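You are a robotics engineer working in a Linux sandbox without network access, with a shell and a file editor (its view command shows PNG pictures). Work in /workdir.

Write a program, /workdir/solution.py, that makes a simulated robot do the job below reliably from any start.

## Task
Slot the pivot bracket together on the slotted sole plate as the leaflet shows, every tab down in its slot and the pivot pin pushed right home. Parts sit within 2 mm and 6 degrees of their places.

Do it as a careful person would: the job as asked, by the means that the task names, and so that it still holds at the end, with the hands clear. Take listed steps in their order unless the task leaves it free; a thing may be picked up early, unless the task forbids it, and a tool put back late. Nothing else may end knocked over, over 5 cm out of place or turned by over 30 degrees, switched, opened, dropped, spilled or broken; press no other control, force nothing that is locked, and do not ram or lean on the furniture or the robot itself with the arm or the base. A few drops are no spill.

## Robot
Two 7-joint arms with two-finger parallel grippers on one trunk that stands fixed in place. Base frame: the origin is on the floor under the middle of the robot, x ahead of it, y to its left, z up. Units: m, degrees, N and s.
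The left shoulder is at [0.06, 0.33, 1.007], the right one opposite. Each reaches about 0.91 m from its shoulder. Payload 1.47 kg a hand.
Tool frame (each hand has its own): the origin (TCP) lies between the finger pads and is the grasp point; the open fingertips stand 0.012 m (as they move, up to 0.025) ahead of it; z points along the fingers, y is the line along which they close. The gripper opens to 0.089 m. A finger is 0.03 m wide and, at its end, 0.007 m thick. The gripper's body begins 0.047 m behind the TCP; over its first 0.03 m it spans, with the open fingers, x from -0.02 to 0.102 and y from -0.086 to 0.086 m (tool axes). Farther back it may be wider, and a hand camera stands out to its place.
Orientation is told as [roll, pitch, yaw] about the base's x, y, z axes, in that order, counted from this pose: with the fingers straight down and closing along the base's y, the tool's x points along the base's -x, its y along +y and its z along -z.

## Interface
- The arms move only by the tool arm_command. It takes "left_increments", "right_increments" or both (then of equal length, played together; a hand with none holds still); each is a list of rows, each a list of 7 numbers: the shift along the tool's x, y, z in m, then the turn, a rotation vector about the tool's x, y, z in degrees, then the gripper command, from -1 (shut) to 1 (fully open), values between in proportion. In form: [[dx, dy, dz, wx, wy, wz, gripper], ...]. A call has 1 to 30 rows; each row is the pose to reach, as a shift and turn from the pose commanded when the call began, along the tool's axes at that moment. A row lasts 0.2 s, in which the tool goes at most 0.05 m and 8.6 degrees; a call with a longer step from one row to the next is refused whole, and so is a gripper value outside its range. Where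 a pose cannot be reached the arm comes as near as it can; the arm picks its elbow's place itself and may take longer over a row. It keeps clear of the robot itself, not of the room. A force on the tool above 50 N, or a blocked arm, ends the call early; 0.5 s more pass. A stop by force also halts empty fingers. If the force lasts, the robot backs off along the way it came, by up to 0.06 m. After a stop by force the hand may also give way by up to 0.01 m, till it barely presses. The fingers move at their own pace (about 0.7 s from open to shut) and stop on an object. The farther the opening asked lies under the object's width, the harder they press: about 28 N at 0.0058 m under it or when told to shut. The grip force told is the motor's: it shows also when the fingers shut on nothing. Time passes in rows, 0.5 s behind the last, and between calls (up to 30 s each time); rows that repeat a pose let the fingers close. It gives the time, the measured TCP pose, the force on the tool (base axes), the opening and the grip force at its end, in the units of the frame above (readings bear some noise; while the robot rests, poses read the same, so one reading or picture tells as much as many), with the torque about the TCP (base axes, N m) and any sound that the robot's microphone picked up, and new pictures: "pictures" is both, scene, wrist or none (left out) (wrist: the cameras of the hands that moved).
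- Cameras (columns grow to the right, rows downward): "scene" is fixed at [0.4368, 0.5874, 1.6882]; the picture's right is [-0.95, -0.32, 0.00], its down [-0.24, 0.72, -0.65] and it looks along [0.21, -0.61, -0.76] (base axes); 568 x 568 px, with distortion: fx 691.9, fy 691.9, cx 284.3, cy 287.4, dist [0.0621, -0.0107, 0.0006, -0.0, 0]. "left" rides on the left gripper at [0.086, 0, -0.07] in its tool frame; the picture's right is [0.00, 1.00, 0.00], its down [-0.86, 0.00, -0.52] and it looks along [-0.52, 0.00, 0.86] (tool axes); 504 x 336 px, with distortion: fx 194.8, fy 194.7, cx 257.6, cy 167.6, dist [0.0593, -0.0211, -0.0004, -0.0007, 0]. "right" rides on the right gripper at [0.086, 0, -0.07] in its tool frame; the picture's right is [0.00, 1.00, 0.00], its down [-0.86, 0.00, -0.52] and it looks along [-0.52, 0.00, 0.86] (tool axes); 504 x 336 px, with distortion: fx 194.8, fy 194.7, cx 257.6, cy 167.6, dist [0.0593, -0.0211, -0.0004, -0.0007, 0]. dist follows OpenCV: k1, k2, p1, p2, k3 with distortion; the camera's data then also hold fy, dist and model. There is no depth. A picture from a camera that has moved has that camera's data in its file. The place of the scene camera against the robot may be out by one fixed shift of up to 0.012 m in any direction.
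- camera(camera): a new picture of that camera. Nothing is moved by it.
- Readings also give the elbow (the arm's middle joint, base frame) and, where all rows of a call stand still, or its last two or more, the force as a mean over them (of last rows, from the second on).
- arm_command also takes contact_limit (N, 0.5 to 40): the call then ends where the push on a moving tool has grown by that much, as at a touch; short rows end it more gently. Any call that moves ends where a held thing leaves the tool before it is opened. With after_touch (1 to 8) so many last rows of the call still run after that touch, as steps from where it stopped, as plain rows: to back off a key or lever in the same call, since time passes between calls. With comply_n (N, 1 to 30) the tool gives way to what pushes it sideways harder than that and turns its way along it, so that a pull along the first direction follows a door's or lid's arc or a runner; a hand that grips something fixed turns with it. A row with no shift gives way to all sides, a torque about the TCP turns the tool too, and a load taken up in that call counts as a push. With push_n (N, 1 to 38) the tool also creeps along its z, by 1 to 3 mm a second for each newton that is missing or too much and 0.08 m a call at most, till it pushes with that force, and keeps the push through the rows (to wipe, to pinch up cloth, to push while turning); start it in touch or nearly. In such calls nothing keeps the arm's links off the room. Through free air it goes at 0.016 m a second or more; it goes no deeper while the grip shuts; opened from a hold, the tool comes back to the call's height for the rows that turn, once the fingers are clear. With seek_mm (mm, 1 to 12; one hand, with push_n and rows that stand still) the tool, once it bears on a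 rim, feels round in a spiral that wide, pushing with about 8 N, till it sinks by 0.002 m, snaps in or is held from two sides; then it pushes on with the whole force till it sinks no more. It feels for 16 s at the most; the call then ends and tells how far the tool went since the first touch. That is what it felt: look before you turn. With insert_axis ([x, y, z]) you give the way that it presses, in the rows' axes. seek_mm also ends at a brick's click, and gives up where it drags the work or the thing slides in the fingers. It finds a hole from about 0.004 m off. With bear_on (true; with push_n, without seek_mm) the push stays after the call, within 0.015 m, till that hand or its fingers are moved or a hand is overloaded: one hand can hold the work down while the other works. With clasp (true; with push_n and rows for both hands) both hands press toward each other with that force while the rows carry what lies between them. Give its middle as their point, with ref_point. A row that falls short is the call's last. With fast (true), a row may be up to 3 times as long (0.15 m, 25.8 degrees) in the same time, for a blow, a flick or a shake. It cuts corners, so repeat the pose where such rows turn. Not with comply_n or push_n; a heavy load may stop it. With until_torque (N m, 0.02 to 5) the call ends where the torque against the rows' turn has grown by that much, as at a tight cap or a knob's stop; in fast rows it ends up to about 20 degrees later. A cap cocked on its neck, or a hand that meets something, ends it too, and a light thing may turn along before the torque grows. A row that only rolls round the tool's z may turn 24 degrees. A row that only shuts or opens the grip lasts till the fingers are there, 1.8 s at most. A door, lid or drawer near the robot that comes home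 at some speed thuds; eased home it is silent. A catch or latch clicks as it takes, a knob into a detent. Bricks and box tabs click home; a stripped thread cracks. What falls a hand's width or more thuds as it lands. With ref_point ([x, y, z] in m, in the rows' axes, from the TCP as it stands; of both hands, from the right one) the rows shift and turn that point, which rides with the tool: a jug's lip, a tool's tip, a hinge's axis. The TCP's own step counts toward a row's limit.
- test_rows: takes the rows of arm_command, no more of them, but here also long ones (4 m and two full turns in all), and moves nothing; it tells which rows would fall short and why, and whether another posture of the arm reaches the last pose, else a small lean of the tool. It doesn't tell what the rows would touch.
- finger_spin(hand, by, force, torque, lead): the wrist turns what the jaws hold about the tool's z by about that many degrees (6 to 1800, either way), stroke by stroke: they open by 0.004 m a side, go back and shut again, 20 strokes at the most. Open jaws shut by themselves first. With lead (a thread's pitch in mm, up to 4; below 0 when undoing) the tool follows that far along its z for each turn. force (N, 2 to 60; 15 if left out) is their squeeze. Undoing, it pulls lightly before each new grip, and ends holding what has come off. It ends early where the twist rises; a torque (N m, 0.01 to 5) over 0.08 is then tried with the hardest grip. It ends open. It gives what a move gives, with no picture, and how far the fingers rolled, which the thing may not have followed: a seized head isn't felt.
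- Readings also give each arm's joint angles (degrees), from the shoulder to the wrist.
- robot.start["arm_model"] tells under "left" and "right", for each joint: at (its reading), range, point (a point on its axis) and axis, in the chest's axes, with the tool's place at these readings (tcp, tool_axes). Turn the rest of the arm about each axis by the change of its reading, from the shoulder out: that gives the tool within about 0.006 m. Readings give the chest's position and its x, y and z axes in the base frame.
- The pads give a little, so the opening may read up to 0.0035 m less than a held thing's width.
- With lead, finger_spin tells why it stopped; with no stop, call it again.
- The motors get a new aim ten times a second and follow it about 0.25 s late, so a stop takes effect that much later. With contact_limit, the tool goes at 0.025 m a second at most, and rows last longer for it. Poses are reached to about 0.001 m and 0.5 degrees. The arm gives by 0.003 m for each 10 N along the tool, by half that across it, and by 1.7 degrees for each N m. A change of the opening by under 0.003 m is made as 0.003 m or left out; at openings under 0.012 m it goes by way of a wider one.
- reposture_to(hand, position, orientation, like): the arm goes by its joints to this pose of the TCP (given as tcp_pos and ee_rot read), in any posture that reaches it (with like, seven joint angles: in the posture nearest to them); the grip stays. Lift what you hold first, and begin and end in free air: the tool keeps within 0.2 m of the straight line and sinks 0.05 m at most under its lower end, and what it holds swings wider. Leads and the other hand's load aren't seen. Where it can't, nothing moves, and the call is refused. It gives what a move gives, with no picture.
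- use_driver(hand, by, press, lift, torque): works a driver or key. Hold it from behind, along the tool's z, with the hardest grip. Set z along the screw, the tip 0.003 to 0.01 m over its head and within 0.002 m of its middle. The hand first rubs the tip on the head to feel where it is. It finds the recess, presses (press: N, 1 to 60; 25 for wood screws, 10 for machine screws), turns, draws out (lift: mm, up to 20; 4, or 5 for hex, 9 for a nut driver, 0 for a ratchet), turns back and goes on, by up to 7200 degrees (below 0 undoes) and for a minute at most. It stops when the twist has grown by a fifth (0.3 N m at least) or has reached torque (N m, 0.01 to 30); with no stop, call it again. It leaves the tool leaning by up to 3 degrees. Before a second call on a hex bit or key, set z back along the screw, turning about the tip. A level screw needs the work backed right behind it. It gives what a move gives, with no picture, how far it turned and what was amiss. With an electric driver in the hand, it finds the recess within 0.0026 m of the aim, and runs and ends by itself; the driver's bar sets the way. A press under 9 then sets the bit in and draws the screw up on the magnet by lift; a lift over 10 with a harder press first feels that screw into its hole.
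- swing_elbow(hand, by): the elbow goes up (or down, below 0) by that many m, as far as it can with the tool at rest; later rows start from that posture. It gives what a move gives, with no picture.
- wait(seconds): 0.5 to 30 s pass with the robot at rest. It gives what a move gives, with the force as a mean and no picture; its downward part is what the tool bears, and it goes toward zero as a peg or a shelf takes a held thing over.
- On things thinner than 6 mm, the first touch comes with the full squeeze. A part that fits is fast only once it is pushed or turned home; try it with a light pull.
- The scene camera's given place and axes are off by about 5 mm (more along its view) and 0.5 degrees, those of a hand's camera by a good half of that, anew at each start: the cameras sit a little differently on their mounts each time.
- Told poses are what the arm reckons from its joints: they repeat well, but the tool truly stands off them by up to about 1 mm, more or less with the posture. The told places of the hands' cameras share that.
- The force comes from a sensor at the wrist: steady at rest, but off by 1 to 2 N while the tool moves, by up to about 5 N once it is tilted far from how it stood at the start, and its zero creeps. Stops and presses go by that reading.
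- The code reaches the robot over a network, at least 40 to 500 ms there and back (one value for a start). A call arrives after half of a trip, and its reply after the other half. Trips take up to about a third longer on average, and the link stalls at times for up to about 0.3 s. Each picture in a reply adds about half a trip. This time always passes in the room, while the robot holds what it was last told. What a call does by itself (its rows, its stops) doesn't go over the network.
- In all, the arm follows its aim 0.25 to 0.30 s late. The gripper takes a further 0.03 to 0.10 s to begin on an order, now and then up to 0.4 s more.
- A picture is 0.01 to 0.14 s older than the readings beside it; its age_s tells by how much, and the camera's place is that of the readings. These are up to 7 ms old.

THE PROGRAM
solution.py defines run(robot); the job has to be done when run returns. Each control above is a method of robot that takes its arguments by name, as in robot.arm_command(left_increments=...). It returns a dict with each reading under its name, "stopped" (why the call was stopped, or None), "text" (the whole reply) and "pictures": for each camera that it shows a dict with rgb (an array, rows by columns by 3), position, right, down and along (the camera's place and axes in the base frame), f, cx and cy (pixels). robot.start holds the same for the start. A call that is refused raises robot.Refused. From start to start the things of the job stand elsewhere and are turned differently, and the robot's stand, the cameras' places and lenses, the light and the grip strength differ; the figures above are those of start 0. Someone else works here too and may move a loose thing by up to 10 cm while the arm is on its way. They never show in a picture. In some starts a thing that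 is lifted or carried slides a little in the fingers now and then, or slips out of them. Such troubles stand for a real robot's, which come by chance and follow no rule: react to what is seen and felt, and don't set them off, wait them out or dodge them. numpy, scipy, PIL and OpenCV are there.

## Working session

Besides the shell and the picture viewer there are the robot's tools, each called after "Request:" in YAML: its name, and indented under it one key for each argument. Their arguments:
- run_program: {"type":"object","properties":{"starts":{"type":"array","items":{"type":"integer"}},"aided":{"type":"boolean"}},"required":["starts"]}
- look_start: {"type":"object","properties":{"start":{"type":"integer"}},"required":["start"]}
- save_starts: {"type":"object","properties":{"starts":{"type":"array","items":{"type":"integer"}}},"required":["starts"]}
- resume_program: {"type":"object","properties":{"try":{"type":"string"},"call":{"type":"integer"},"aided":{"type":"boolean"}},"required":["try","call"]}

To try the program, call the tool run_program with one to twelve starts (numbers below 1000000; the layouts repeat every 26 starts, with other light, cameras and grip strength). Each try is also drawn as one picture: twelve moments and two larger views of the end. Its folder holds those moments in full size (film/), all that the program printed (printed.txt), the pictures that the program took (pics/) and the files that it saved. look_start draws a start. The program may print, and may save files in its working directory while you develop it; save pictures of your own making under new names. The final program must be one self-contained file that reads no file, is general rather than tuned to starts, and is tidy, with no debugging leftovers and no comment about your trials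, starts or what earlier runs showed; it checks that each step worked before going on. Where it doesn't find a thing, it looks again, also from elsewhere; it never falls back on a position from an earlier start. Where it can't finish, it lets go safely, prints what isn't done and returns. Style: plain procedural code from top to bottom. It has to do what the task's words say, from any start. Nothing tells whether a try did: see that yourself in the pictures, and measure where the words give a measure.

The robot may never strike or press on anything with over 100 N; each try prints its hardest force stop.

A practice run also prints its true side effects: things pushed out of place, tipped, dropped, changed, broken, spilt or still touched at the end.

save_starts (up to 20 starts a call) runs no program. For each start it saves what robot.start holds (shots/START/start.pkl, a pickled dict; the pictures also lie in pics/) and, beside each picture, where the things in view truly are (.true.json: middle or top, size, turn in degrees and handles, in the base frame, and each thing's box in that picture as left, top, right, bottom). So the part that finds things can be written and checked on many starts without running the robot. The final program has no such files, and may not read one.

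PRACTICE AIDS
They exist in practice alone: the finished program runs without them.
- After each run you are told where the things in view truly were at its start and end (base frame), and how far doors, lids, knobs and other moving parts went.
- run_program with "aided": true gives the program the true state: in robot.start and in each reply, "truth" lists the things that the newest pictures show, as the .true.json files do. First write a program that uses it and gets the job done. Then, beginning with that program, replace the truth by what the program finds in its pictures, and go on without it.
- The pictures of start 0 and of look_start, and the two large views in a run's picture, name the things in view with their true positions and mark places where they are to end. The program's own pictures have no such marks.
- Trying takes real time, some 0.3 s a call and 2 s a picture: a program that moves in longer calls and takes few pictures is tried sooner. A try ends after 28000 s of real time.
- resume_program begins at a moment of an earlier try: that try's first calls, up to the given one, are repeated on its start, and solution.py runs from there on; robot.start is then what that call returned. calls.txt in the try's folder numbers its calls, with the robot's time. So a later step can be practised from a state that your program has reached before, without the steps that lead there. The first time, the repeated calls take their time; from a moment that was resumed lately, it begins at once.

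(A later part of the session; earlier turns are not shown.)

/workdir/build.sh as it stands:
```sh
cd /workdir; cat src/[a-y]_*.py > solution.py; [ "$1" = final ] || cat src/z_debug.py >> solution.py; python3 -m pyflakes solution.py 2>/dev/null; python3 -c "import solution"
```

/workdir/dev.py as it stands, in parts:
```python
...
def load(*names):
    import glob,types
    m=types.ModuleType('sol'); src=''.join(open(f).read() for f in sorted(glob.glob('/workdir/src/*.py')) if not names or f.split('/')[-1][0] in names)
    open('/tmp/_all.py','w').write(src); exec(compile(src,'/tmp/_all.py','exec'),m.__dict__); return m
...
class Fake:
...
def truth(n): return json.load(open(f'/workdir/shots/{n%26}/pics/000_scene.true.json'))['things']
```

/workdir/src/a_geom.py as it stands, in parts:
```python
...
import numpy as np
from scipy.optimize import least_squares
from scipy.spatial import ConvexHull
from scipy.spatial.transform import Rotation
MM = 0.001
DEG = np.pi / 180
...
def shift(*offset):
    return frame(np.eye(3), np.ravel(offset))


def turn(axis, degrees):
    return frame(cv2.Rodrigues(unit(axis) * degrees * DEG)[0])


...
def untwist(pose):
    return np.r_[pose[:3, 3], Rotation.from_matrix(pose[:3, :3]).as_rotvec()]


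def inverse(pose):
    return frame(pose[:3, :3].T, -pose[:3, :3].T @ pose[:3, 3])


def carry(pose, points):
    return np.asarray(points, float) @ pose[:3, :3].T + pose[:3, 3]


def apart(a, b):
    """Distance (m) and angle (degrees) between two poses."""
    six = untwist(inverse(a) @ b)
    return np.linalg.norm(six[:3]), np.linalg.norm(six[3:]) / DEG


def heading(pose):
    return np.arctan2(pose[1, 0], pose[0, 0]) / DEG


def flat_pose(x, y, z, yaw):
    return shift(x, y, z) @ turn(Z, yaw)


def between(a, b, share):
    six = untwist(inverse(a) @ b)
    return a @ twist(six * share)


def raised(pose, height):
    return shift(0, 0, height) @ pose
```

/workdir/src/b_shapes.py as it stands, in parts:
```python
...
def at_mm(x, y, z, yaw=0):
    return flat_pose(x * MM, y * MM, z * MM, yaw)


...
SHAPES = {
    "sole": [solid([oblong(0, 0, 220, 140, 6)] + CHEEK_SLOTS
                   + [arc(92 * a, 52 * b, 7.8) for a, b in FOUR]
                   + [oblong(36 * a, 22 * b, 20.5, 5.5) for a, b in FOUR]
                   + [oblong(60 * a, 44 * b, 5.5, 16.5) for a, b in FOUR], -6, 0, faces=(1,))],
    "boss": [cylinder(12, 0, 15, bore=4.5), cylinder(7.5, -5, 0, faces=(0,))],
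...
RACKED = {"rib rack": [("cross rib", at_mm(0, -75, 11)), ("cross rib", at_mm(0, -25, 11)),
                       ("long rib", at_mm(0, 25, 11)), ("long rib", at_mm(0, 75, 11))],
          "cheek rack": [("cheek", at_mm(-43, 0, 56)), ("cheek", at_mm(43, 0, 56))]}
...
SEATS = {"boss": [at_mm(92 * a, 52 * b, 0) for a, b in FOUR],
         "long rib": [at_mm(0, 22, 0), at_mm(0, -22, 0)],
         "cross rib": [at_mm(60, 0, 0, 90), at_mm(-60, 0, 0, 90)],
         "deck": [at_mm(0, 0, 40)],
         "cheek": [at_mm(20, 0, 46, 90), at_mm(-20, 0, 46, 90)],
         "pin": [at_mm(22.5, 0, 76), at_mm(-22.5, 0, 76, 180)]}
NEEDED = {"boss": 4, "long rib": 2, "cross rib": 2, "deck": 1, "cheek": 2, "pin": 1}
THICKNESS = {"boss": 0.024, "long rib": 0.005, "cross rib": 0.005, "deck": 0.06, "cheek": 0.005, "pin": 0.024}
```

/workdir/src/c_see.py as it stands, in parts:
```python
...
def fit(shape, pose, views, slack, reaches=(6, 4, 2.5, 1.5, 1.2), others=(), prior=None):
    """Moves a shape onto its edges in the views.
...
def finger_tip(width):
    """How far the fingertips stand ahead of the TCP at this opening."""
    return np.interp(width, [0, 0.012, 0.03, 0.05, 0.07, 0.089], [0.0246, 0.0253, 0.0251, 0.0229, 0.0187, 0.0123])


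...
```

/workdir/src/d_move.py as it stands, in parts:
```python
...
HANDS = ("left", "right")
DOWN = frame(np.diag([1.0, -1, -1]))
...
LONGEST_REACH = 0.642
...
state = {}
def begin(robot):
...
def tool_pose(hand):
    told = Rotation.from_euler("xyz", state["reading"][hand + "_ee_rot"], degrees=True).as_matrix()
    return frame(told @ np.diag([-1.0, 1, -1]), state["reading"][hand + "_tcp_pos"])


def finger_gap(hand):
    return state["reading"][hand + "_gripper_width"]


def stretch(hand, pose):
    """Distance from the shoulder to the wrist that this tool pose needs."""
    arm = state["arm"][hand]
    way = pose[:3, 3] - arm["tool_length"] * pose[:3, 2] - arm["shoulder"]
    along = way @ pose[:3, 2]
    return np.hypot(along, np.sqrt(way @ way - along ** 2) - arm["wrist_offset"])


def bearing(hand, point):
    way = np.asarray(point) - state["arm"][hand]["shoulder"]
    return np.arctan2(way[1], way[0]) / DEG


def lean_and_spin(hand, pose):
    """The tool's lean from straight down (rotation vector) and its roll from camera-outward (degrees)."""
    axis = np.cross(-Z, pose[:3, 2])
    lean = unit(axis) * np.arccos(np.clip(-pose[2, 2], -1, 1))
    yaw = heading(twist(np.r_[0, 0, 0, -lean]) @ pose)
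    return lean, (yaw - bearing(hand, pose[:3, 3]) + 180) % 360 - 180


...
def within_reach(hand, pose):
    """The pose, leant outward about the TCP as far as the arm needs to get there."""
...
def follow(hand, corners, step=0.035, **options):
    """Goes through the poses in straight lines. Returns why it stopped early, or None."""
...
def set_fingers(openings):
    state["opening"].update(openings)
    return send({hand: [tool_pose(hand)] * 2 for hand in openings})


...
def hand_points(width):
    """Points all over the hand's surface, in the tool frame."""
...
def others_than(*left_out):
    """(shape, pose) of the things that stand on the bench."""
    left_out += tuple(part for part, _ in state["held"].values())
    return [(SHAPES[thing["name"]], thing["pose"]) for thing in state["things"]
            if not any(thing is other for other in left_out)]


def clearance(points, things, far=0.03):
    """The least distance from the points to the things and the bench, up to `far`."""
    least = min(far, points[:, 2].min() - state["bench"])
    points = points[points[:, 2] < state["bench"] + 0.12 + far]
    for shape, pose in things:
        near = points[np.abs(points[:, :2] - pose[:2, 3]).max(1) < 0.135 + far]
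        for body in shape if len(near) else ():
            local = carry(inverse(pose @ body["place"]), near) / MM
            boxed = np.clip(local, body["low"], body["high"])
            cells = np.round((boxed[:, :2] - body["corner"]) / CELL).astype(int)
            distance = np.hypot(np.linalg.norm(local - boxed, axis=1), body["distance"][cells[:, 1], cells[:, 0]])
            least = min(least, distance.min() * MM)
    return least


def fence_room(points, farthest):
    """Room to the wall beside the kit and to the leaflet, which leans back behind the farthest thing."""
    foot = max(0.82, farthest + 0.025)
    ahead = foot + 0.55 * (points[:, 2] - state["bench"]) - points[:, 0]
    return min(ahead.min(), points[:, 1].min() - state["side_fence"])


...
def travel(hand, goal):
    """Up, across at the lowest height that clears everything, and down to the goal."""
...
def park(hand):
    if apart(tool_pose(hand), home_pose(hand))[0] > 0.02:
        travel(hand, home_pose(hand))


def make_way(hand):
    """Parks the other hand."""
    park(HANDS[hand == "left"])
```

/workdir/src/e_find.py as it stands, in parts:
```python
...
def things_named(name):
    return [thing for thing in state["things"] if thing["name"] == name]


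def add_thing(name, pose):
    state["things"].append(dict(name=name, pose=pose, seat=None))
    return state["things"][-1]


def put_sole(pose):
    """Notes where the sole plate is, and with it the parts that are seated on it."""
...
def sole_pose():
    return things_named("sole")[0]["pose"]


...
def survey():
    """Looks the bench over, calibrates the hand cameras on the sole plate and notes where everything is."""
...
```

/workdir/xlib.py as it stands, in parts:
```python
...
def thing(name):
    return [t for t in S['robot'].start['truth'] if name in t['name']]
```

View /workdir/start0/pics/000_scene.png

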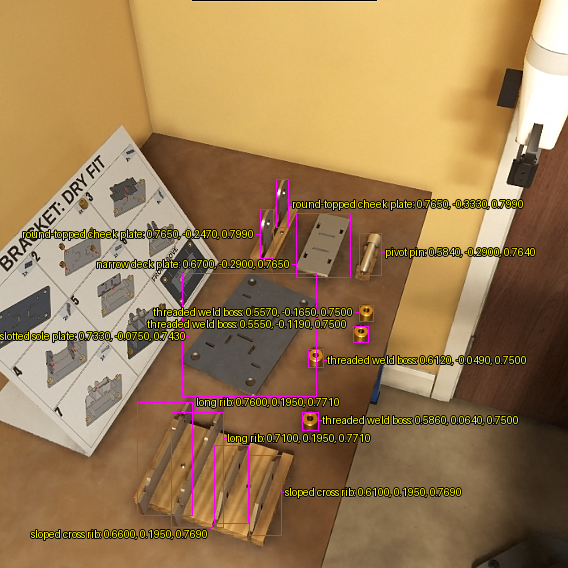

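```bash
cd /workdir && ls runs runs/008_start2 v | head -80; nproc; cat shots/0/pics/000_scene.true.json | head -c 3500
```

```text
runs:
002_start1
004_start1
005_start18
006_start11
006_start21
007_start21
008_start2

runs/008_start2:
calls.txt
film
film.png
pics
printed.txt
solution.py
views.pkl

v:
he.pkl
m.png
m2.png
vs18.pkl
2
{"time_s": 0.0, "things": [{"name": "slotted sole plate", "centre": [0.733, -0.075, 0.743], "size": [0.22, 0.14, 0.006], "yaw": -100.0, "tilt": 0, "foot_top_z": [0.74, 0.746], "box": [182, 273, 316, 396]}, {"name": "long rib", "centre": [0.71, 0.195, 0.771], "size": [0.16, 0.005, 0.05], "yaw": -90.0, "tilt": 0, "foot_top_z": [0.746, 0.796], "box": [171, 412, 223, 527]}, {"name": "sloped cross rib", "centre": [0.61, 0.195, 0.769], "size": [0.116, 0.005, 0.045], "yaw": -90.0, "tilt": 0, "foot_top_z": [0.746, 0.791], "box": [249, 455, 281, 535]}, {"name": "round-topped cheek plate", "centre": [0.765, -0.247, 0.799], "size": [0.052, 0.005, 0.106], "yaw": -90.0, "tilt": 0, "foot_top_z": [0.746, 0.852], "box": [260, 209, 273, 258]}, {"name": "long rib", "centre": [0.76, 0.195, 0.771], "size": [0.16, 0.005, 0.05], "yaw": -90.0, "tilt": 0, "foot_top_z": [0.746, 0.796], "box": [137, 402, 192, 515]}, {"name": "sloped cross rib", "centre": [0.66, 0.195, 0.769], "size": [0.116, 0.005, 0.045], "yaw": -90.0, "tilt": 0, "foot_top_z": [0.746, 0.791], "box": [214, 445, 248, 523]}, {"name": "round-topped cheek plate", "centre": [0.765, -0.333, 0.799], "size": [0.052, 0.005, 0.106], "yaw": -90.0, "tilt": 0, "foot_top_z": [0.746, 0.852], "box": [276, 179, 288, 227]}, {"name": "narrow deck plate", "centre": [0.67, -0.29, 0.765], "size": [0.15, 0.06, 0.006], "yaw": -90.0, "tilt": 0, "foot_top_z": [0.762, 0.768], "box": [296, 213, 350, 277]}, {"name": "threaded weld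 boss", "centre": [0.586, 0.064, 0.75], "size": [0.024, 0.024, 0.02], "yaw": 154.0, "tilt": 0, "foot_top_z": [0.74, 0.76], "box": [302, 412, 318, 430]}, {"name": "threaded weld boss", "centre": [0.612, -0.049, 0.75], "size": [0.024, 0.024, 0.02], "yaw": 84.0, "tilt": 0, "foot_top_z": [0.74, 0.76], "box": [308, 349, 323, 367]}, {"name": "threaded weld boss", "centre": [0.555, -0.119, 0.75], "size": [0.024, 0.024, 0.02], "yaw": -117.0, "tilt": 0, "foot_top_z": [0.74, 0.76], "box": [353, 326, 368, 342]}, {"name": "threaded weld boss", "centre": [0.557, -0.165, 0.75], "size": [0.024, 0.024, 0.02], "yaw": 4.0, "tilt": 0, "foot_top_z": [0.74, 0.76], "box": [359, 305, 373, 321]}, {"name": "pivot pin", "centre": [0.584, -0.29, 0.764], "size": [0.024, 0.024, 0.092], "yaw": 0.0, "tilt": 90, "foot_top_z": [0.751, 0.777], "box": [359, 233, 381, 275]}, {"name": "blue stop pin", "centre": [0.587, 0.516, 0.768], "size": [0.024, 0.024, 0.047], "yaw": -90.0, "tilt": 0, "foot_top_z": [0.745, 0.792]}, {"name": "blue stop pin", "centre": [0.587, 0.46, 0.768], "size": [0.024, 0.024, 0.047], "yaw": -90.0, "tilt": 0, "foot_top_z": [0.745, 0.792]}, {"name": "orange star knob", "centre": [0.57, 0.585, 0.754], "size": [0.039, 0.034, 0.028], "yaw": 0.0, "tilt": 0, "foot_top_z": [0.74, 0.768]}]}
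```

```bash
cd /workdir && cat > src/f_plan.py <<'EOF'

# ---------------------------------------------------------------- choosing a hold

# Opening of the fingers round each part, and how far it is lifted out of its rack or held over its seat.
GAPS = {"boss": 0.036, "long rib": 0.016, "cross rib": 0.016, "deck": 0.074, "cheek": 0.016, "pin": 0.036}
LIFTS = {"boss": 0.012, "long rib": 0.02, "cross rib": 0.02, "deck": 0.012, "cheek": 0.028, "pin": 0.02}
STANDOFFS = {"boss": 0.011, "long rib": 0.011, "cross rib": 0.047, "deck": 0.011, "cheek": 0.057, "pin": 0.074}


def holds(name):
    """Tool poses in the part's frame, each with its cost; the tool leans in the plane of its pads."""
    most = {"boss": 50, "long rib": 30, "cross rib": 15, "deck": 15, "cheek": 35, "pin": 15}[name]
    for tilt in range(0, most + 1, 5):
        sin, tan = np.sin(tilt * DEG), np.tan(tilt * DEG)
        x, z, along = {"boss": (0, 2.5 + (15 - tilt / 5) * sin, tilt / 5),
                       "long rib": (12 * tan, 14 + 15 * sin, 0),
                       "cross rib": (12 * tan, 17 + 15 * sin, 0),
                       "deck": (0, -7 - 15 * sin, 0),
                       "cheek": (14 * tan, 14 + 15 * sin, 0),
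                       "pin": (18.5, -8, 0)}[name]
        yield (at_mm(x, 0, z, 180 * (name == "pin")) @ DOWN @ turn(Y, tilt)
               @ shift(along * MM, 0, -finger_tip(THICKNESS[name]))), (tilt / 25) ** 2


def twins(name, pose):
    """The poses in which the part is just the same."""
    return [pose @ turn(Z, yaw) for yaw in range(0, 360, {"boss": 15, "pin": 360}.get(name, 180))]


def before_seat(name, goal, distance):
    """The part's pose so far short of its goal: the pin goes in along its axis, all else from above."""
    return goal @ shift(distance * (X if name == "pin" else Z))


def arm_cost(hand, tools):
    spin = abs(lean_and_spin(hand, tools[0])[1])
    spare = LONGEST_REACH - max(stretch(hand, tool) for tool in tools)
    if spin > 150 or spare < 0:
        return np.inf
    return (spin / 130) ** 4 + (spin / 200) ** 2 + 2 * max(0, 1 - spare / 0.025) ** 2


def room_cost(tool, gap, things):
    points = carry(tool, hand_points(gap))
    farthest = max(thing["pose"][0, 3] for thing in state["things"])
    room = min(fence_room(points, farthest), *(clearance(points + up * Z, things) for up in (0, 0.015, 0.03, 0.05)))
    return np.inf if room < 0.0012 else 2 * max(0, 1 - room / 0.006) ** 2


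def cheapest(hand, name, poses, hold, way_out, things):
    """Of these poses of a part, the one in which the hand holds it most easily: (cost, index)."""
    costs = [arm_cost(hand, [pose @ hold, way_out(pose) @ hold]) for pose in poses]
    best = (np.inf, 0)
    for k in np.argsort(costs):
        if costs[k] < best[0]:
            best = min(best, (costs[k] + room_cost(poses[k] @ hold, GAPS[name], things), k))
    return best


def free_seats(name):
    taken = [part["seat"] for part in things_named(name) if part["seat"] is not None]
    return [seat for seat in SEATS[name] if all(apart(seat, other)[0] > 0.01 for other in taken)]


def best_seat(hand, part, hold, seats):
    """The easiest of the seats for a part held this way: (cost, its pose on the sole plate)."""
    name = part["name"]
    seats = [twin for seat in seats for twin in twins(name, seat)]
    cost, k = cheapest(hand, name, [sole_pose() @ seat for seat in seats], hold,
                       lambda pose: before_seat(name, pose, STANDOFFS[name]), others_than(part))
    return cost, seats[k]


def best_way(part, seats):
    """The easiest way to bring the part to one of the seats, or None."""
    name, best = part["name"], None
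    poses = twins(name, part["pose"])
    for hand, (hold, cost) in itertools.product(HANDS, holds(name)):
        bound = best["cost"] if best else np.inf
        if cost < bound:
            more, k = cheapest(hand, name, poses, hold, lambda pose: raised(pose, LIFTS[name]), others_than(part))
            cost += more
        if cost < bound:
            more, seat = best_seat(hand, part, hold, seats)
            if cost + more < bound:
                best = dict(cost=cost + more, part=part, hand=hand, hold=hold, pose=poses[k], seat=seat)
    return best


def next_way(name):
    """Which part of this kind goes where next. The bosses are shared out so that the hardest move is easiest."""
    parts = [part for part in things_named(name) if part["seat"] is None]
    seats = free_seats(name)
    if name != "boss":
        return min(filter(None, (best_way(part, seats) for part in parts)), key=lambda way: way["cost"], default=None)
    ways = [[best_way(part, [seat]) for seat in seats] for part in parts]
    costs = np.array([[way["cost"] ** 2 if way else 1e4 for way in row] for row in ways]).reshape(len(parts), len(seats))
    chosen = [ways[row][col] for row, col in zip(*linear_sum_assignment(costs))]
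    return min(filter(None, chosen), key=lambda way: way["cost"], default=None)
EOF
sed -i 's/from scipy.optimize import least_squares/from scipy.optimize import least_squares, linear_sum_assignment/; s/from scipy.spatial import ConvexHull/from scipy.spatial import ConvexHull, cKDTree/' src/a_geom.py
cat >> dev.py <<'EOF'

def fake_world(m,n):
    """state from the truth of layout n"""
    m.begin(Fake(n)); T=truth(n); S=m.state
    g=lambda nm:[t for t in T if t['name']==nm]
    t=g('slotted sole plate')[0]; m.add_thing('sole',m.flat_pose(*t['centre'][:2],0.746,t['yaw']))
    d=g('narrow deck plate')[0]; o=d['centre'][1]+0.29
    for name,pose in (('rib rack',m.flat_pose(.685,.195+o,.74,-90)),('deck',m.flat_pose(.67,-.29+o,.762,-90)),('cheek rack',m.flat_pose(.765,-.29+o,.74,-90)),('pin',m.flat_pose(.584,-.312+o,.764,-90))):
        m.add_thing(name,pose)
        for p,pl in m.RACKED.get(name,()): m.add_thing(p,pose@pl)
    m.add_thing('pin cradle',pose)
    for t in g('threaded weld boss'): m.add_thing('boss',m.flat_pose(*t['centre'][:2],0.745,0))
    S['side_fence']=min(t['pose'][1,3]-(0.19 if t['name']=='deck' else 0.07) for t in S['things'])
    return o
EOF
cat > t5.py <<'EOF'
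from dev import *
import time,sys
m=load(*'abcdef')
def desc(w):
    if not w: return 'NONE'
    h=w['hand']; a=w['pose']@w['hold']; b=m.sole_pose()@w['seat']@w['hold']
    return '%s t%d c%.1f s%d/%d'%(h[0],round(np.degrees(np.arccos(-w['hold'][2,2]))),w['cost'],m.lean_and_spin(h,a)[1],m.lean_and_spin(h,b)[1])
for n in map(int,sys.argv[1:]):
    o=fake_world(m,n); t0=time.time(); out=[]
    for name,k in m.NEEDED.items():
        if name=='long rib': m.put_sole(m.flat_pose(.59,np.clip(0,-.09+o,-.01+o),.746,90)); out.append('\n    ')
        for i in range(k):
            w=m.next_way(name); out.append(name[:2]+' '+desc(w))
            if w: w['part']['seat']=w['seat']; m.put_sole(m.sole_pose())
    print(n,'o%.2f'%o,len(m.things_named('boss')),'%.0fs'%(time.time()-t0),' | '.join(out))
EOF
python3 t5.py 0 1 2 8 10 18 19 21 23
```

```text
0 o0.00 4 22s bo r t5 c0.3 s-6/19 | bo l t5 c0.3 s-2/-29 | bo r t10 c0.6 s3/-37 | bo l t30 c1.9 s0/-1 | 
     | lo l t0 c0.5 s-78/-56 | lo l t15 c1.3 s-79/-58 | cr l t0 c0.4 s-76/27 | cr l t0 c0.4 s-77/37 | de r t0 c0.5 s86/58 | ch r t0 c1.8 s-89/-29 | ch r t10 c1.9 s83/-32 | pi r t0 c0.9 s90/62
1 o-0.05 4 16s bo r t5 c0.5 s3/5 | bo l t15 c0.8 s1/-1 | bo l t20 c1.0 s5/-11 | bo r t20 c1.1 s8/34 | 
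     | lo l t0 c0.4 s-74/-52 | lo l t20 c1.8 s-75/-55 | cr l t0 c0.4 s-71/31 | cr l t0 c0.5 s-72/40 | de r t0 c0.6 s-89/62 | ch r t5 c1.8 s87/-25 | ch r t5 c1.8 s-85/-28 | pi r t0 c1.0 s95/66
2 o0.05 4 21s bo l t5 c0.3 s0/-11 | bo r t5 c0.3 s-4/25 | bo l t20 c1.1 s-2/-3 | bo NONE | 
     | lo l t0 c0.6 s-82/-56 | lo l t10 c1.1 s-83/-59 | cr l t0 c0.5 s-81/26 | cr l t0 c0.5 s-81/36 | de r t0 c0.4 s81/58 | ch r t5 c1.8 s86/-30 | ch r t20 c2.2 s79/-33 | pi r t0 c0.8 s84/61
8 o-0.05 4 15s bo r t5 c0.3 s3/3 | bo r t20 c1.1 s-1/-2 | bo l t30 c1.9 s1/-37 | bo NONE | 
     | lo l t0 c0.4 s-74/-52 | lo l t20 c1.8 s-75/-55 | cr l t0 c0.4 s-71/31 | cr l t0 c0.6 s-72/40 | de r t0 c0.6 s-89/63 | ch r t5 c1.8 s87/-25 | ch r t5 c1.9 s-85/-28 | pi r t0 c1.0 s95/66
10 o-0.10 4 17s bo l t5 c0.3 s4/8 | bo r t5 c0.4 s-6/56 | bo r t10 c0.7 s1/-5 | bo l t40 c4.2 s2/-12 | 
     | lo l t0 c0.4 s-70/-49 | lo l t25 c2.6 s-71/-51 | cr r t0 c0.3 s52/-16 | cr l t0 c0.4 s-68/35 | de r t0 c0.5 s-84/67 | ch r t0 c1.8 s-88/-20 | ch r t15 c2.0 s-81/-24 | pi r t0 c1.2 s100/71
18 o0.00 4 19s bo l t5 c0.3 s7/-22 | bo l t10 c0.6 s3/4 | bo r t20 c1.3 s2/-3 | bo r t10 c3.0 s-15/23 | 
     | lo l t0 c0.5 s-78/-56 | lo l t15 c1.3 s-79/-58 | cr l t0 c0.4 s-76/27 | cr l t0 c0.4 s-77/37 | de r t0 c0.5 s86/58 | ch r t0 c1.8 s-89/-29 | ch r t10 c1.9 s83/-32 | pi r t0 c0.9 s90/62
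19 o0.00 4 32s bo r t5 c0.3 s0/36 | bo l t10 c0.6 s1/1 | bo l t20 c0.8 s6/-9 | bo NONE | 
     | lo l t0 c0.5 s-78/-56 | lo l t15 c1.3 s-79/-58 | cr l t0 c0.4 s-76/27 | cr l t0 c0.4 s-77/37 | de r t0 c1.0 s86/58 | ch r t0 c1.8 s-89/-29 | ch r t10 c2.0 s83/-32 | pi r t0 c0.9 s90/62
21 o0.00 4 21s bo r t5 c0.3 s-6/33 | bo l t5 c0.4 s51/0 | bo r t30 c1.9 s-3/-1 | bo NONE | 
     | lo l t0 c0.5 s-78/-56 | lo l t15 c1.3 s-79/-58 | cr l t0 c0.4 s-76/27 | cr l t0 c0.4 s-77/37 | de r t0 c0.5 s86/58 | ch r t0 c1.8 s-89/-29 | ch r t10 c1.9 s83/-32 | pi r t0 c0.9 s90/62
23 o0.00 4 18s bo r t5 c0.3 s-6/-9 | bo r t10 c0.6 s5/17 | bo r t25 c1.8 s0/-3 | bo l t30 c2.2 s4/-2 | 
     | lo l t0 c0.5 s-78/-56 | lo l t15 c1.3 s-79/-58 | cr l t0 c0.4 s-76/27 | cr l t0 c0.4 s-77/37 | de r t0 c0.5 s86/58 | ch r t0 c1.8 s-89/-29 | ch r t10 c2.0 s83/-32 | pi r t0 c0.9 s90/62
```

```bash
cd /workdir && cat > src/g_handle.py <<'EOF'

# ---------------------------------------------------------------- picking up and putting in

def force_on(hand):
    return np.array(state["reading"].get(hand + "_mean force", state["reading"][hand + "_force"]))


def settle_at(hand, goal, within=0.00025):
    """Corrects the tool's place in free air."""
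    for _ in range(3):
        distance, angle = apart(tool_pose(hand), goal)
        if distance < within and angle < 0.15:
            break
        follow(hand, [goal])


def refit_sole(views, slack=(6, 6, 1.5, 0.3, 0.3, 3)):
    sole = things_named("sole")[0]
    others = others_than(sole) + [(SHAPES[part["name"]], tool_pose(hand) @ in_hand)
                                  for hand, (part, in_hand) in state["held"].items()]
    found = fit(SHAPES["sole"], sole["pose"], views, slack, (5, 3, 2, 1.5, 1.2), others)
    print("   sole fit", round(found["match"], 2), found["count"], np.round(untwist(inverse(sole["pose"]) @ found["pose"]) / [MM, MM, MM, DEG, DEG, DEG], 2))
    return found


def pick(way):
    part, hand, hold = way["part"], way["hand"], way["hold"]
    name = part["name"]
    part["pose"] = way["pose"]
    make_way(hand)
    state["opening"][hand] = 0.089
    travel(hand, within_reach(hand, raised(part["pose"] @ hold, 0.05)))
    view = look(hand)
    found = fit(SHAPES[name], part["pose"], [view], (3, 3, 0.7, 0, 0, 0 if name == "boss" else 2), (4, 2.5, 1.5, 1.2), others_than(part))
    print("   part fit", name, round(found["match"], 2), found["count"], np.round(untwist(inverse(part["pose"]) @ found["pose"]) / [MM, MM, MM, DEG, DEG, DEG], 2))
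    part["pose"] = found["pose"]
    grasp = part["pose"] @ hold
    state["opening"][hand] = GAPS[name]
    follow(hand, [raised(grasp, 0.035)] * 2)
    follow(hand, [grasp], contact_limit=6)
    settle_at(hand, grasp, 0.0005)
    before = tool_pose(hand)
    set_fingers({hand: 0})
    if abs(finger_gap(hand) - THICKNESS[name]) > 0.002:
        raise RuntimeError("missed the " + name)
    state["held"][hand] = (part, inverse(hold) @ inverse(grasp) @ shift(0, 0, 0) @ grasp)
    in_hand = inverse(before) @ part["pose"]
    in_hand[:3, :3], in_hand[1, 3] = inverse(hold)[:3, :3], 0
    state["held"][hand] = (part, in_hand)
    follow(hand, [raised(tool_pose(hand), LIFTS[name])], step=0.01)


def place(hand, seat):
    part, in_hand = state["held"][hand]
    name = part["name"]
    standoff = before_seat(name, sole_pose() @ seat, STANDOFFS[name]) @ inverse(in_hand)
    travel(hand, standoff)
    view = look(hand)
    held = fit(SHAPES[name], tool_pose(hand) @ in_hand, [view], (2, 1, 2, 0.5, 2, 0.5), (4, 2.5, 1.5, 1.2))
    print("   held fit", name, round(held["match"], 2), held["count"], np.round(untwist(inverse(tool_pose(hand) @ in_hand) @ held["pose"]) / [MM, MM, MM, DEG, DEG, DEG], 2))
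    sole = refit_sole([view])["pose"]
    put_sole(flat_pose(*sole[:3, 3], heading(sole)))
    goal = sole_pose() @ seat
    home = goal @ inverse(in_hand)
    way_in = -goal[:3, 0] if name == "pin" else -Z
    settle_at(hand, shift(-way_in * (STANDOFFS[name] - 0.002)) @ home)
    left = lambda: (home[:3, 3] - tool_pose(hand)[:3, 3]) @ way_in
    for attempt in range(4):
        follow(hand, [shift(way_in * (left() + 0.002)) @ tool_pose(hand)], step=0.005, contact_limit=4)
        print("   left %.2f" % (left() / MM), np.round(untwist(inverse(goal) @ tool_pose(hand) @ in_hand) / [MM, MM, MM, DEG, DEG, DEG], 2))
        if left() < 0.0015:
            break
        axis = tool_pose(hand)[:3, :3].T @ way_in
        send({hand: [tool_pose(hand)]}, push_n=8, seek_mm=2, insert_axis=axis.tolist())
        print("   left %.2f" % (left() / MM), np.round(untwist(inverse(goal) @ tool_pose(hand) @ in_hand) / [MM, MM, MM, DEG, DEG, DEG], 2))
        if left() < 0.0015:
            break
    set_fingers({hand: GAPS[name]})
    del state["held"][hand]
    part["seat"], part["pose"] = seat, goal
    follow(hand, [within_reach(hand, raised(tool_pose(hand), 0.045))], step=0.015)
    found = fit(SHAPES[name], goal, [look(hand)], (0.5, 0.5, 4, 2, 2, 0.5), (5, 3, 2, 1.5, 1.2), others_than(part))
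    print("   seat fit", name, round(found["match"], 2), found["count"], np.round(untwist(inverse(goal) @ found["pose"]) / [MM, MM, MM, DEG, DEG, DEG], 2))


# ---------------------------------------------------------------- drawing the plate within reach

def plate_routes():
    """Ways to slide the plate to the front of the bench, its length across the robot's view; roomiest first."""
    start, yaw = sole_pose()[:3, 3], heading(sole_pose())
    standing = others_than(*(thing for thing in state["things"] if thing["name"] == "sole" or thing["seat"] is not None))
    rim = np.array([(x * MM, y * MM, z) for z in (-0.003, 0.014) for x in np.arange(-110, 111, 10) for y in np.arange(-70, 71, 10)
                    if abs(x) > 105 or abs(y) > 65])
    routes = []
    for swing_by in ((90 - yaw) % 180, (90 - yaw) % 180 - 180):
        for y, via in itertools.product(start[1] + np.arange(-0.08, 0.081, 0.02), (0, 0.02, -0.02)):
            shares = np.linspace(0, 1, 13)
            poses = [flat_pose(start[0] + (0.59 - start[0]) * s, start[1] + (y - start[1]) * s + via * np.sin(np.pi * s),
                               start[2], yaw + swing_by * s) for s in shares]
            rooms = [clearance(carry(pose, rim) + [0, 0, 0], standing, floor=False) for pose in poses]
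            if abs(swing_by) < 115 and min(rooms) > min(0.008, rooms[0] - 0.001) and rooms[-1] > 0.025:
                routes.append((abs(y) / 0.05 + abs(swing_by) / 90 + abs(via) / 0.04 + max(0, 0.02 - min(rooms)) / 0.005, poses))
    return [poses for _, poses in sorted(routes, key=lambda route: route[0])]


def plate_grips(route):
    """For each hand a seated boss and the tool's poses along the route, or None."""
    choices = {hand: [] for hand in HANDS}
    for hand, boss in itertools.product(HANDS, things_named("boss")):
        if boss["seat"] is None:
            continue
        points = [(pose @ boss["seat"])[:3, 3] for pose in route]
        for spin in (0, 40, -40):
            for hold, cost in holds("boss"):
                tools = [flat_pose(*point, bearing(hand, point) + spin) @ hold for point in points]
                cost += arm_cost(hand, tools)
                if cost < np.inf and max(stretch(hand, tool) for tool in tools) < LONGEST_REACH - 0.012:
                    choices[hand].append((cost, boss, tools))
                    break
    points = hand_points(GAPS["boss"])[::3]
    for left, right in sorted(itertools.product(*choices.values()), key=lambda pair: pair[0][0] + pair[1][0]):
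        if min(a[1, 3] - b[1, 3] for a, b in zip(left[2], right[2])) < 0.07:
            continue
        if any(cKDTree(carry(a, points)).query(carry(b, points), distance_upper_bound=0.04)[0].min() < 0.035
               for a, b in zip(left[2][::2], right[2][::2])):
            continue
        if all(room_cost(tool, GAPS["boss"], others_than(*things_named("boss"), *things_named("sole"))) < 1 for side in (left, right) for tool in side[2][::2]):
            return {"left": left[2], "right": right[2]}
    return None


def draw_plate_near():
    for route in plate_routes()[:6]:
        tools = plate_grips(route)
        if tools:
            break
    else:
        raise RuntimeError("no way to slide the plate")
    print("   route", np.round(route[0][:3, 3], 3), heading(route[0]), np.round(route[-1][:3, 3], 3), heading(route[-1]))
    for hand in HANDS:
        park(hand)
    for hand in HANDS:
        state["opening"][hand] = GAPS["boss"]
        travel(hand, raised(tools[hand][0], 0.025))
        follow(hand, [tools[hand][0]], contact_limit=6)
        settle_at(hand, tools[hand][0], 0.0005)
    set_fingers({hand: 0 for hand in HANDS})
    paths = {hand: [between(a, b, share) for a, b in zip(poses, poses[1:]) for share in (0.5, 1)] for hand, poses in tools.items()}
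    send({hand: [shift(tool_pose(hand)[:3, 3] - tools[hand][0][:3, 3]) @ pose for pose in paths[hand]] for hand in HANDS})
    set_fingers({hand: GAPS["boss"] for hand in HANDS})
    put_sole(route[-1])
    send({hand: [raised(tool_pose(hand), up) for up in (0.015, 0.04, 0.07)] for hand in HANDS})
    sole = refit_sole([look(hand) for hand in HANDS])["pose"]
    put_sole(flat_pose(*sole[:3, 3], heading(sole)))
EOF
python3 - <<'EOF'
import re
p='/workdir/src/d_move.py'; s=open(p).read()
s=s.replace('''def clearance(points, things, far=0.03):
    """The least distance from the points to the things and the bench, up to `far`."""
    least = min(far, points[:, 2].min() - state["bench"])''','''def clearance(points, things, far=0.03, floor=True):
    """The least distance from the points to the things and the bench, up to `far`."""
    least = min(far, points[:, 2].min() - state["bench"]) if floor else far''')
open(p,'w').write(s)
EOF
cat > src/y_main.py <<'EOF'


def run(robot):
    begin(robot)
    try:
        survey()
        for name, count in NEEDED.items():
            if name == "long rib":
                draw_plate_near()
            for _ in range(count):
                way = next_way(name)
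                if way is None:
                    raise RuntimeError("no way for the " + name)
                print("==", name, way["hand"], np.round(way["pose"][:3, 3], 3), "tilt", round(np.arccos(-way["hold"][2, 2]) / DEG))
                pick(way)
                place(way["hand"], way["seat"])
    except RuntimeError as e:
        print(e)
    for hand in HANDS:
        park(hand)
EOF
cat > src/z_debug.py <<'EOF'

# ---- development only
import pickle as _pk, time as _tm
_LOG = []
_send0, _look0 = send, look
_print0 = print
_F = []
def _dbg(*a):
    if not _F: _F.append(open("log.txt", "w"))
    _print0(*a, file=_F[0], flush=True)
def print(*a):
    _dbg(*a)
    if not str(a[0]).startswith("   "): _print0(*a)
np.set_printoptions(suppress=True, linewidth=200)
def send(paths, **o):
    r = _send0(paths, **o); R = state["reading"]
    for h, p in paths.items():
        e = (tool_pose(h)[:3, 3] - p[-1][:3, 3]) * 1e3
        _dbg("      %6.1f %s n%d %s e%s a%.1f F%s T%s w%.1f q7 %d el%.2f s%.3f %s %s" % (R["t"], h[0], len(p), np.round(p[-1][:3, 3], 3), np.round(e, 1), apart(tool_pose(h), p[-1])[1], R[h + "_force"], R[h + "_torque"], R[h + "_gripper_width"] * 1e3,
              R[h + "_joint angles"][6], R[h + "_elbow"][1], stretch(h, p[-1]), {k: v for k, v in o.items() if k in ("contact_limit", "push_n", "seek_mm", "comply_n")} or "", (r or "")[:150]))
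    for k in R:
        if not k.startswith(("left_", "right_", "chest")) and k not in ("t", "text", "stopped", "pictures", "truth") and "joints allow" not in k + str(R[k]): _dbg("         >>", k, str(R[k])[:300])
    return r
def look(hand):
    v = _look0(hand)
    d = {k: v[k] for k in ("pose", "tool", "hand", "f", "c", "dist")}
    d.update(rgb=v["rgb"].astype(np.uint8), t=state["reading"]["t"], gap=finger_gap(hand), bench=state["bench"], things=[dict(t) for t in state["things"]],
             held={h: (p["name"], q) for h, (p, q) in state["held"].items()}, truth=_TRUTH[0])
    _dbg("      look #%d %s" % (len(_LOG), hand)); _LOG.append(0)
    with open("views.pkl", "ab") as f: _pk.dump(d, f)
    return v
_TRUTH = [None]
_begin0 = begin
def begin(robot):
    _begin0(robot)
    cam = robot.camera
    def camera(**k):
        r = cam(**k); _TRUTH[0] = r.get("truth"); return r
    try: robot.camera = camera
    except Exception as e: _dbg("no wrap", e)
EOF
sh build.sh
```

```text
(no output)
```

Request:
run_program:
  starts: [0]
  aided: true

```text
start 0: the program ran to its end; ended at 790 s after 297 calls; force stops 0; side effects: ram boss on the floor; picture: runs/009_start0/film.png
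truly, at the start (base frame, m): slotted sole plate middle [0.733, -0.075, 0.743], turned -100.0 degrees; long rib middle [0.71, 0.195, 0.771], turned -90.0 degrees; sloped cross rib middle [0.61, 0.195, 0.769], turned -90.0 degrees; round-topped cheek plate middle [0.765, -0.247, 0.799], turned -90.0 degrees; long rib middle [0.76, 0.195, 0.771], turned -90.0 degrees; sloped cross rib middle [0.66, 0.195, 0.769], turned -90.0 degrees; round-topped cheek plate middle [0.765, -0.333, 0.799], turned -90.0 degrees; narrow deck plate middle [0.67, -0.29, 0.765], turned -90.0 degrees; threaded weld boss middle [0.586, 0.064, 0.75], turned 154.0 degrees; threaded weld boss middle [0.612, -0.049, 0.75], turned 84.0 degrees; threaded weld boss middle [0.555, -0.119, 0.75], turned -117.0 degrees; threaded weld boss middle [0.557, -0.165, 0.75], turned 4.0 degrees; pivot pin middle [0.584, -0.29, 0.764], turned 0.0 degrees; blue stop pin middle [0.587, 0.516, 0.768], turned -90.0 degrees; blue stop pin middle [0.587, 0.46, 0.768], turned -90.0 degrees; orange star knob middle [0.57, 0.585, 0.754], turned 0.0 degrees
truly, at the end (base frame, m): slotted sole plate middle [0.71, -0.055, 0.743], turned -89.0 degrees; long rib middle [0.542, -0.016, 0.742], turned -93.0 degrees; sloped cross rib middle [0.594, 0.071, 0.748], turned 1.0 degrees; round-topped cheek plate middle [0.578, 0.065, 0.759], turned -180.0 degrees; long rib middle [0.613, -0.019, 0.742], turned -89.0 degrees; sloped cross rib middle [0.589, -0.049, 0.748], turned -3.0 degrees; round-topped cheek plate middle [0.586, 0.051, 0.764], turned -9.0 degrees; narrow deck plate middle [0.594, -0.001, 0.754], turned -91.0 degrees; threaded weld boss middle [0.764, -0.146, 0.751], turned 38.0 degrees; threaded weld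 boss middle [0.537, 0.082, 0.75], turned -129.0 degrees; threaded weld boss middle [0.759, 0.038, 0.751], turned 35.0 degrees; pivot pin middle [0.583, -0.021, 0.772], turned 10.0 degrees
== boss right [0.587 0.064 0.744] tilt 5
== boss left [ 0.555 -0.119  0.745] tilt 5
== boss right [ 0.613 -0.049  0.744] tilt 10
== boss left [ 0.558 -0.166  0.744] tilt 30
== long rib left [0.71  0.195 0.75 ] tilt 0
== long rib left [0.76  0.195 0.75 ] tilt 15
== cross rib left [0.61  0.195 0.75 ] tilt 0
== cross rib left [0.66  0.195 0.75 ] tilt 0
== deck right [ 0.67  -0.29   0.762] tilt 0
== cheek right [ 0.766 -0.333  0.795] tilt 0
== cheek right [ 0.765 -0.247  0.795] tilt 10
== pin right [ 0.585 -0.312  0.764] tilt 0
```

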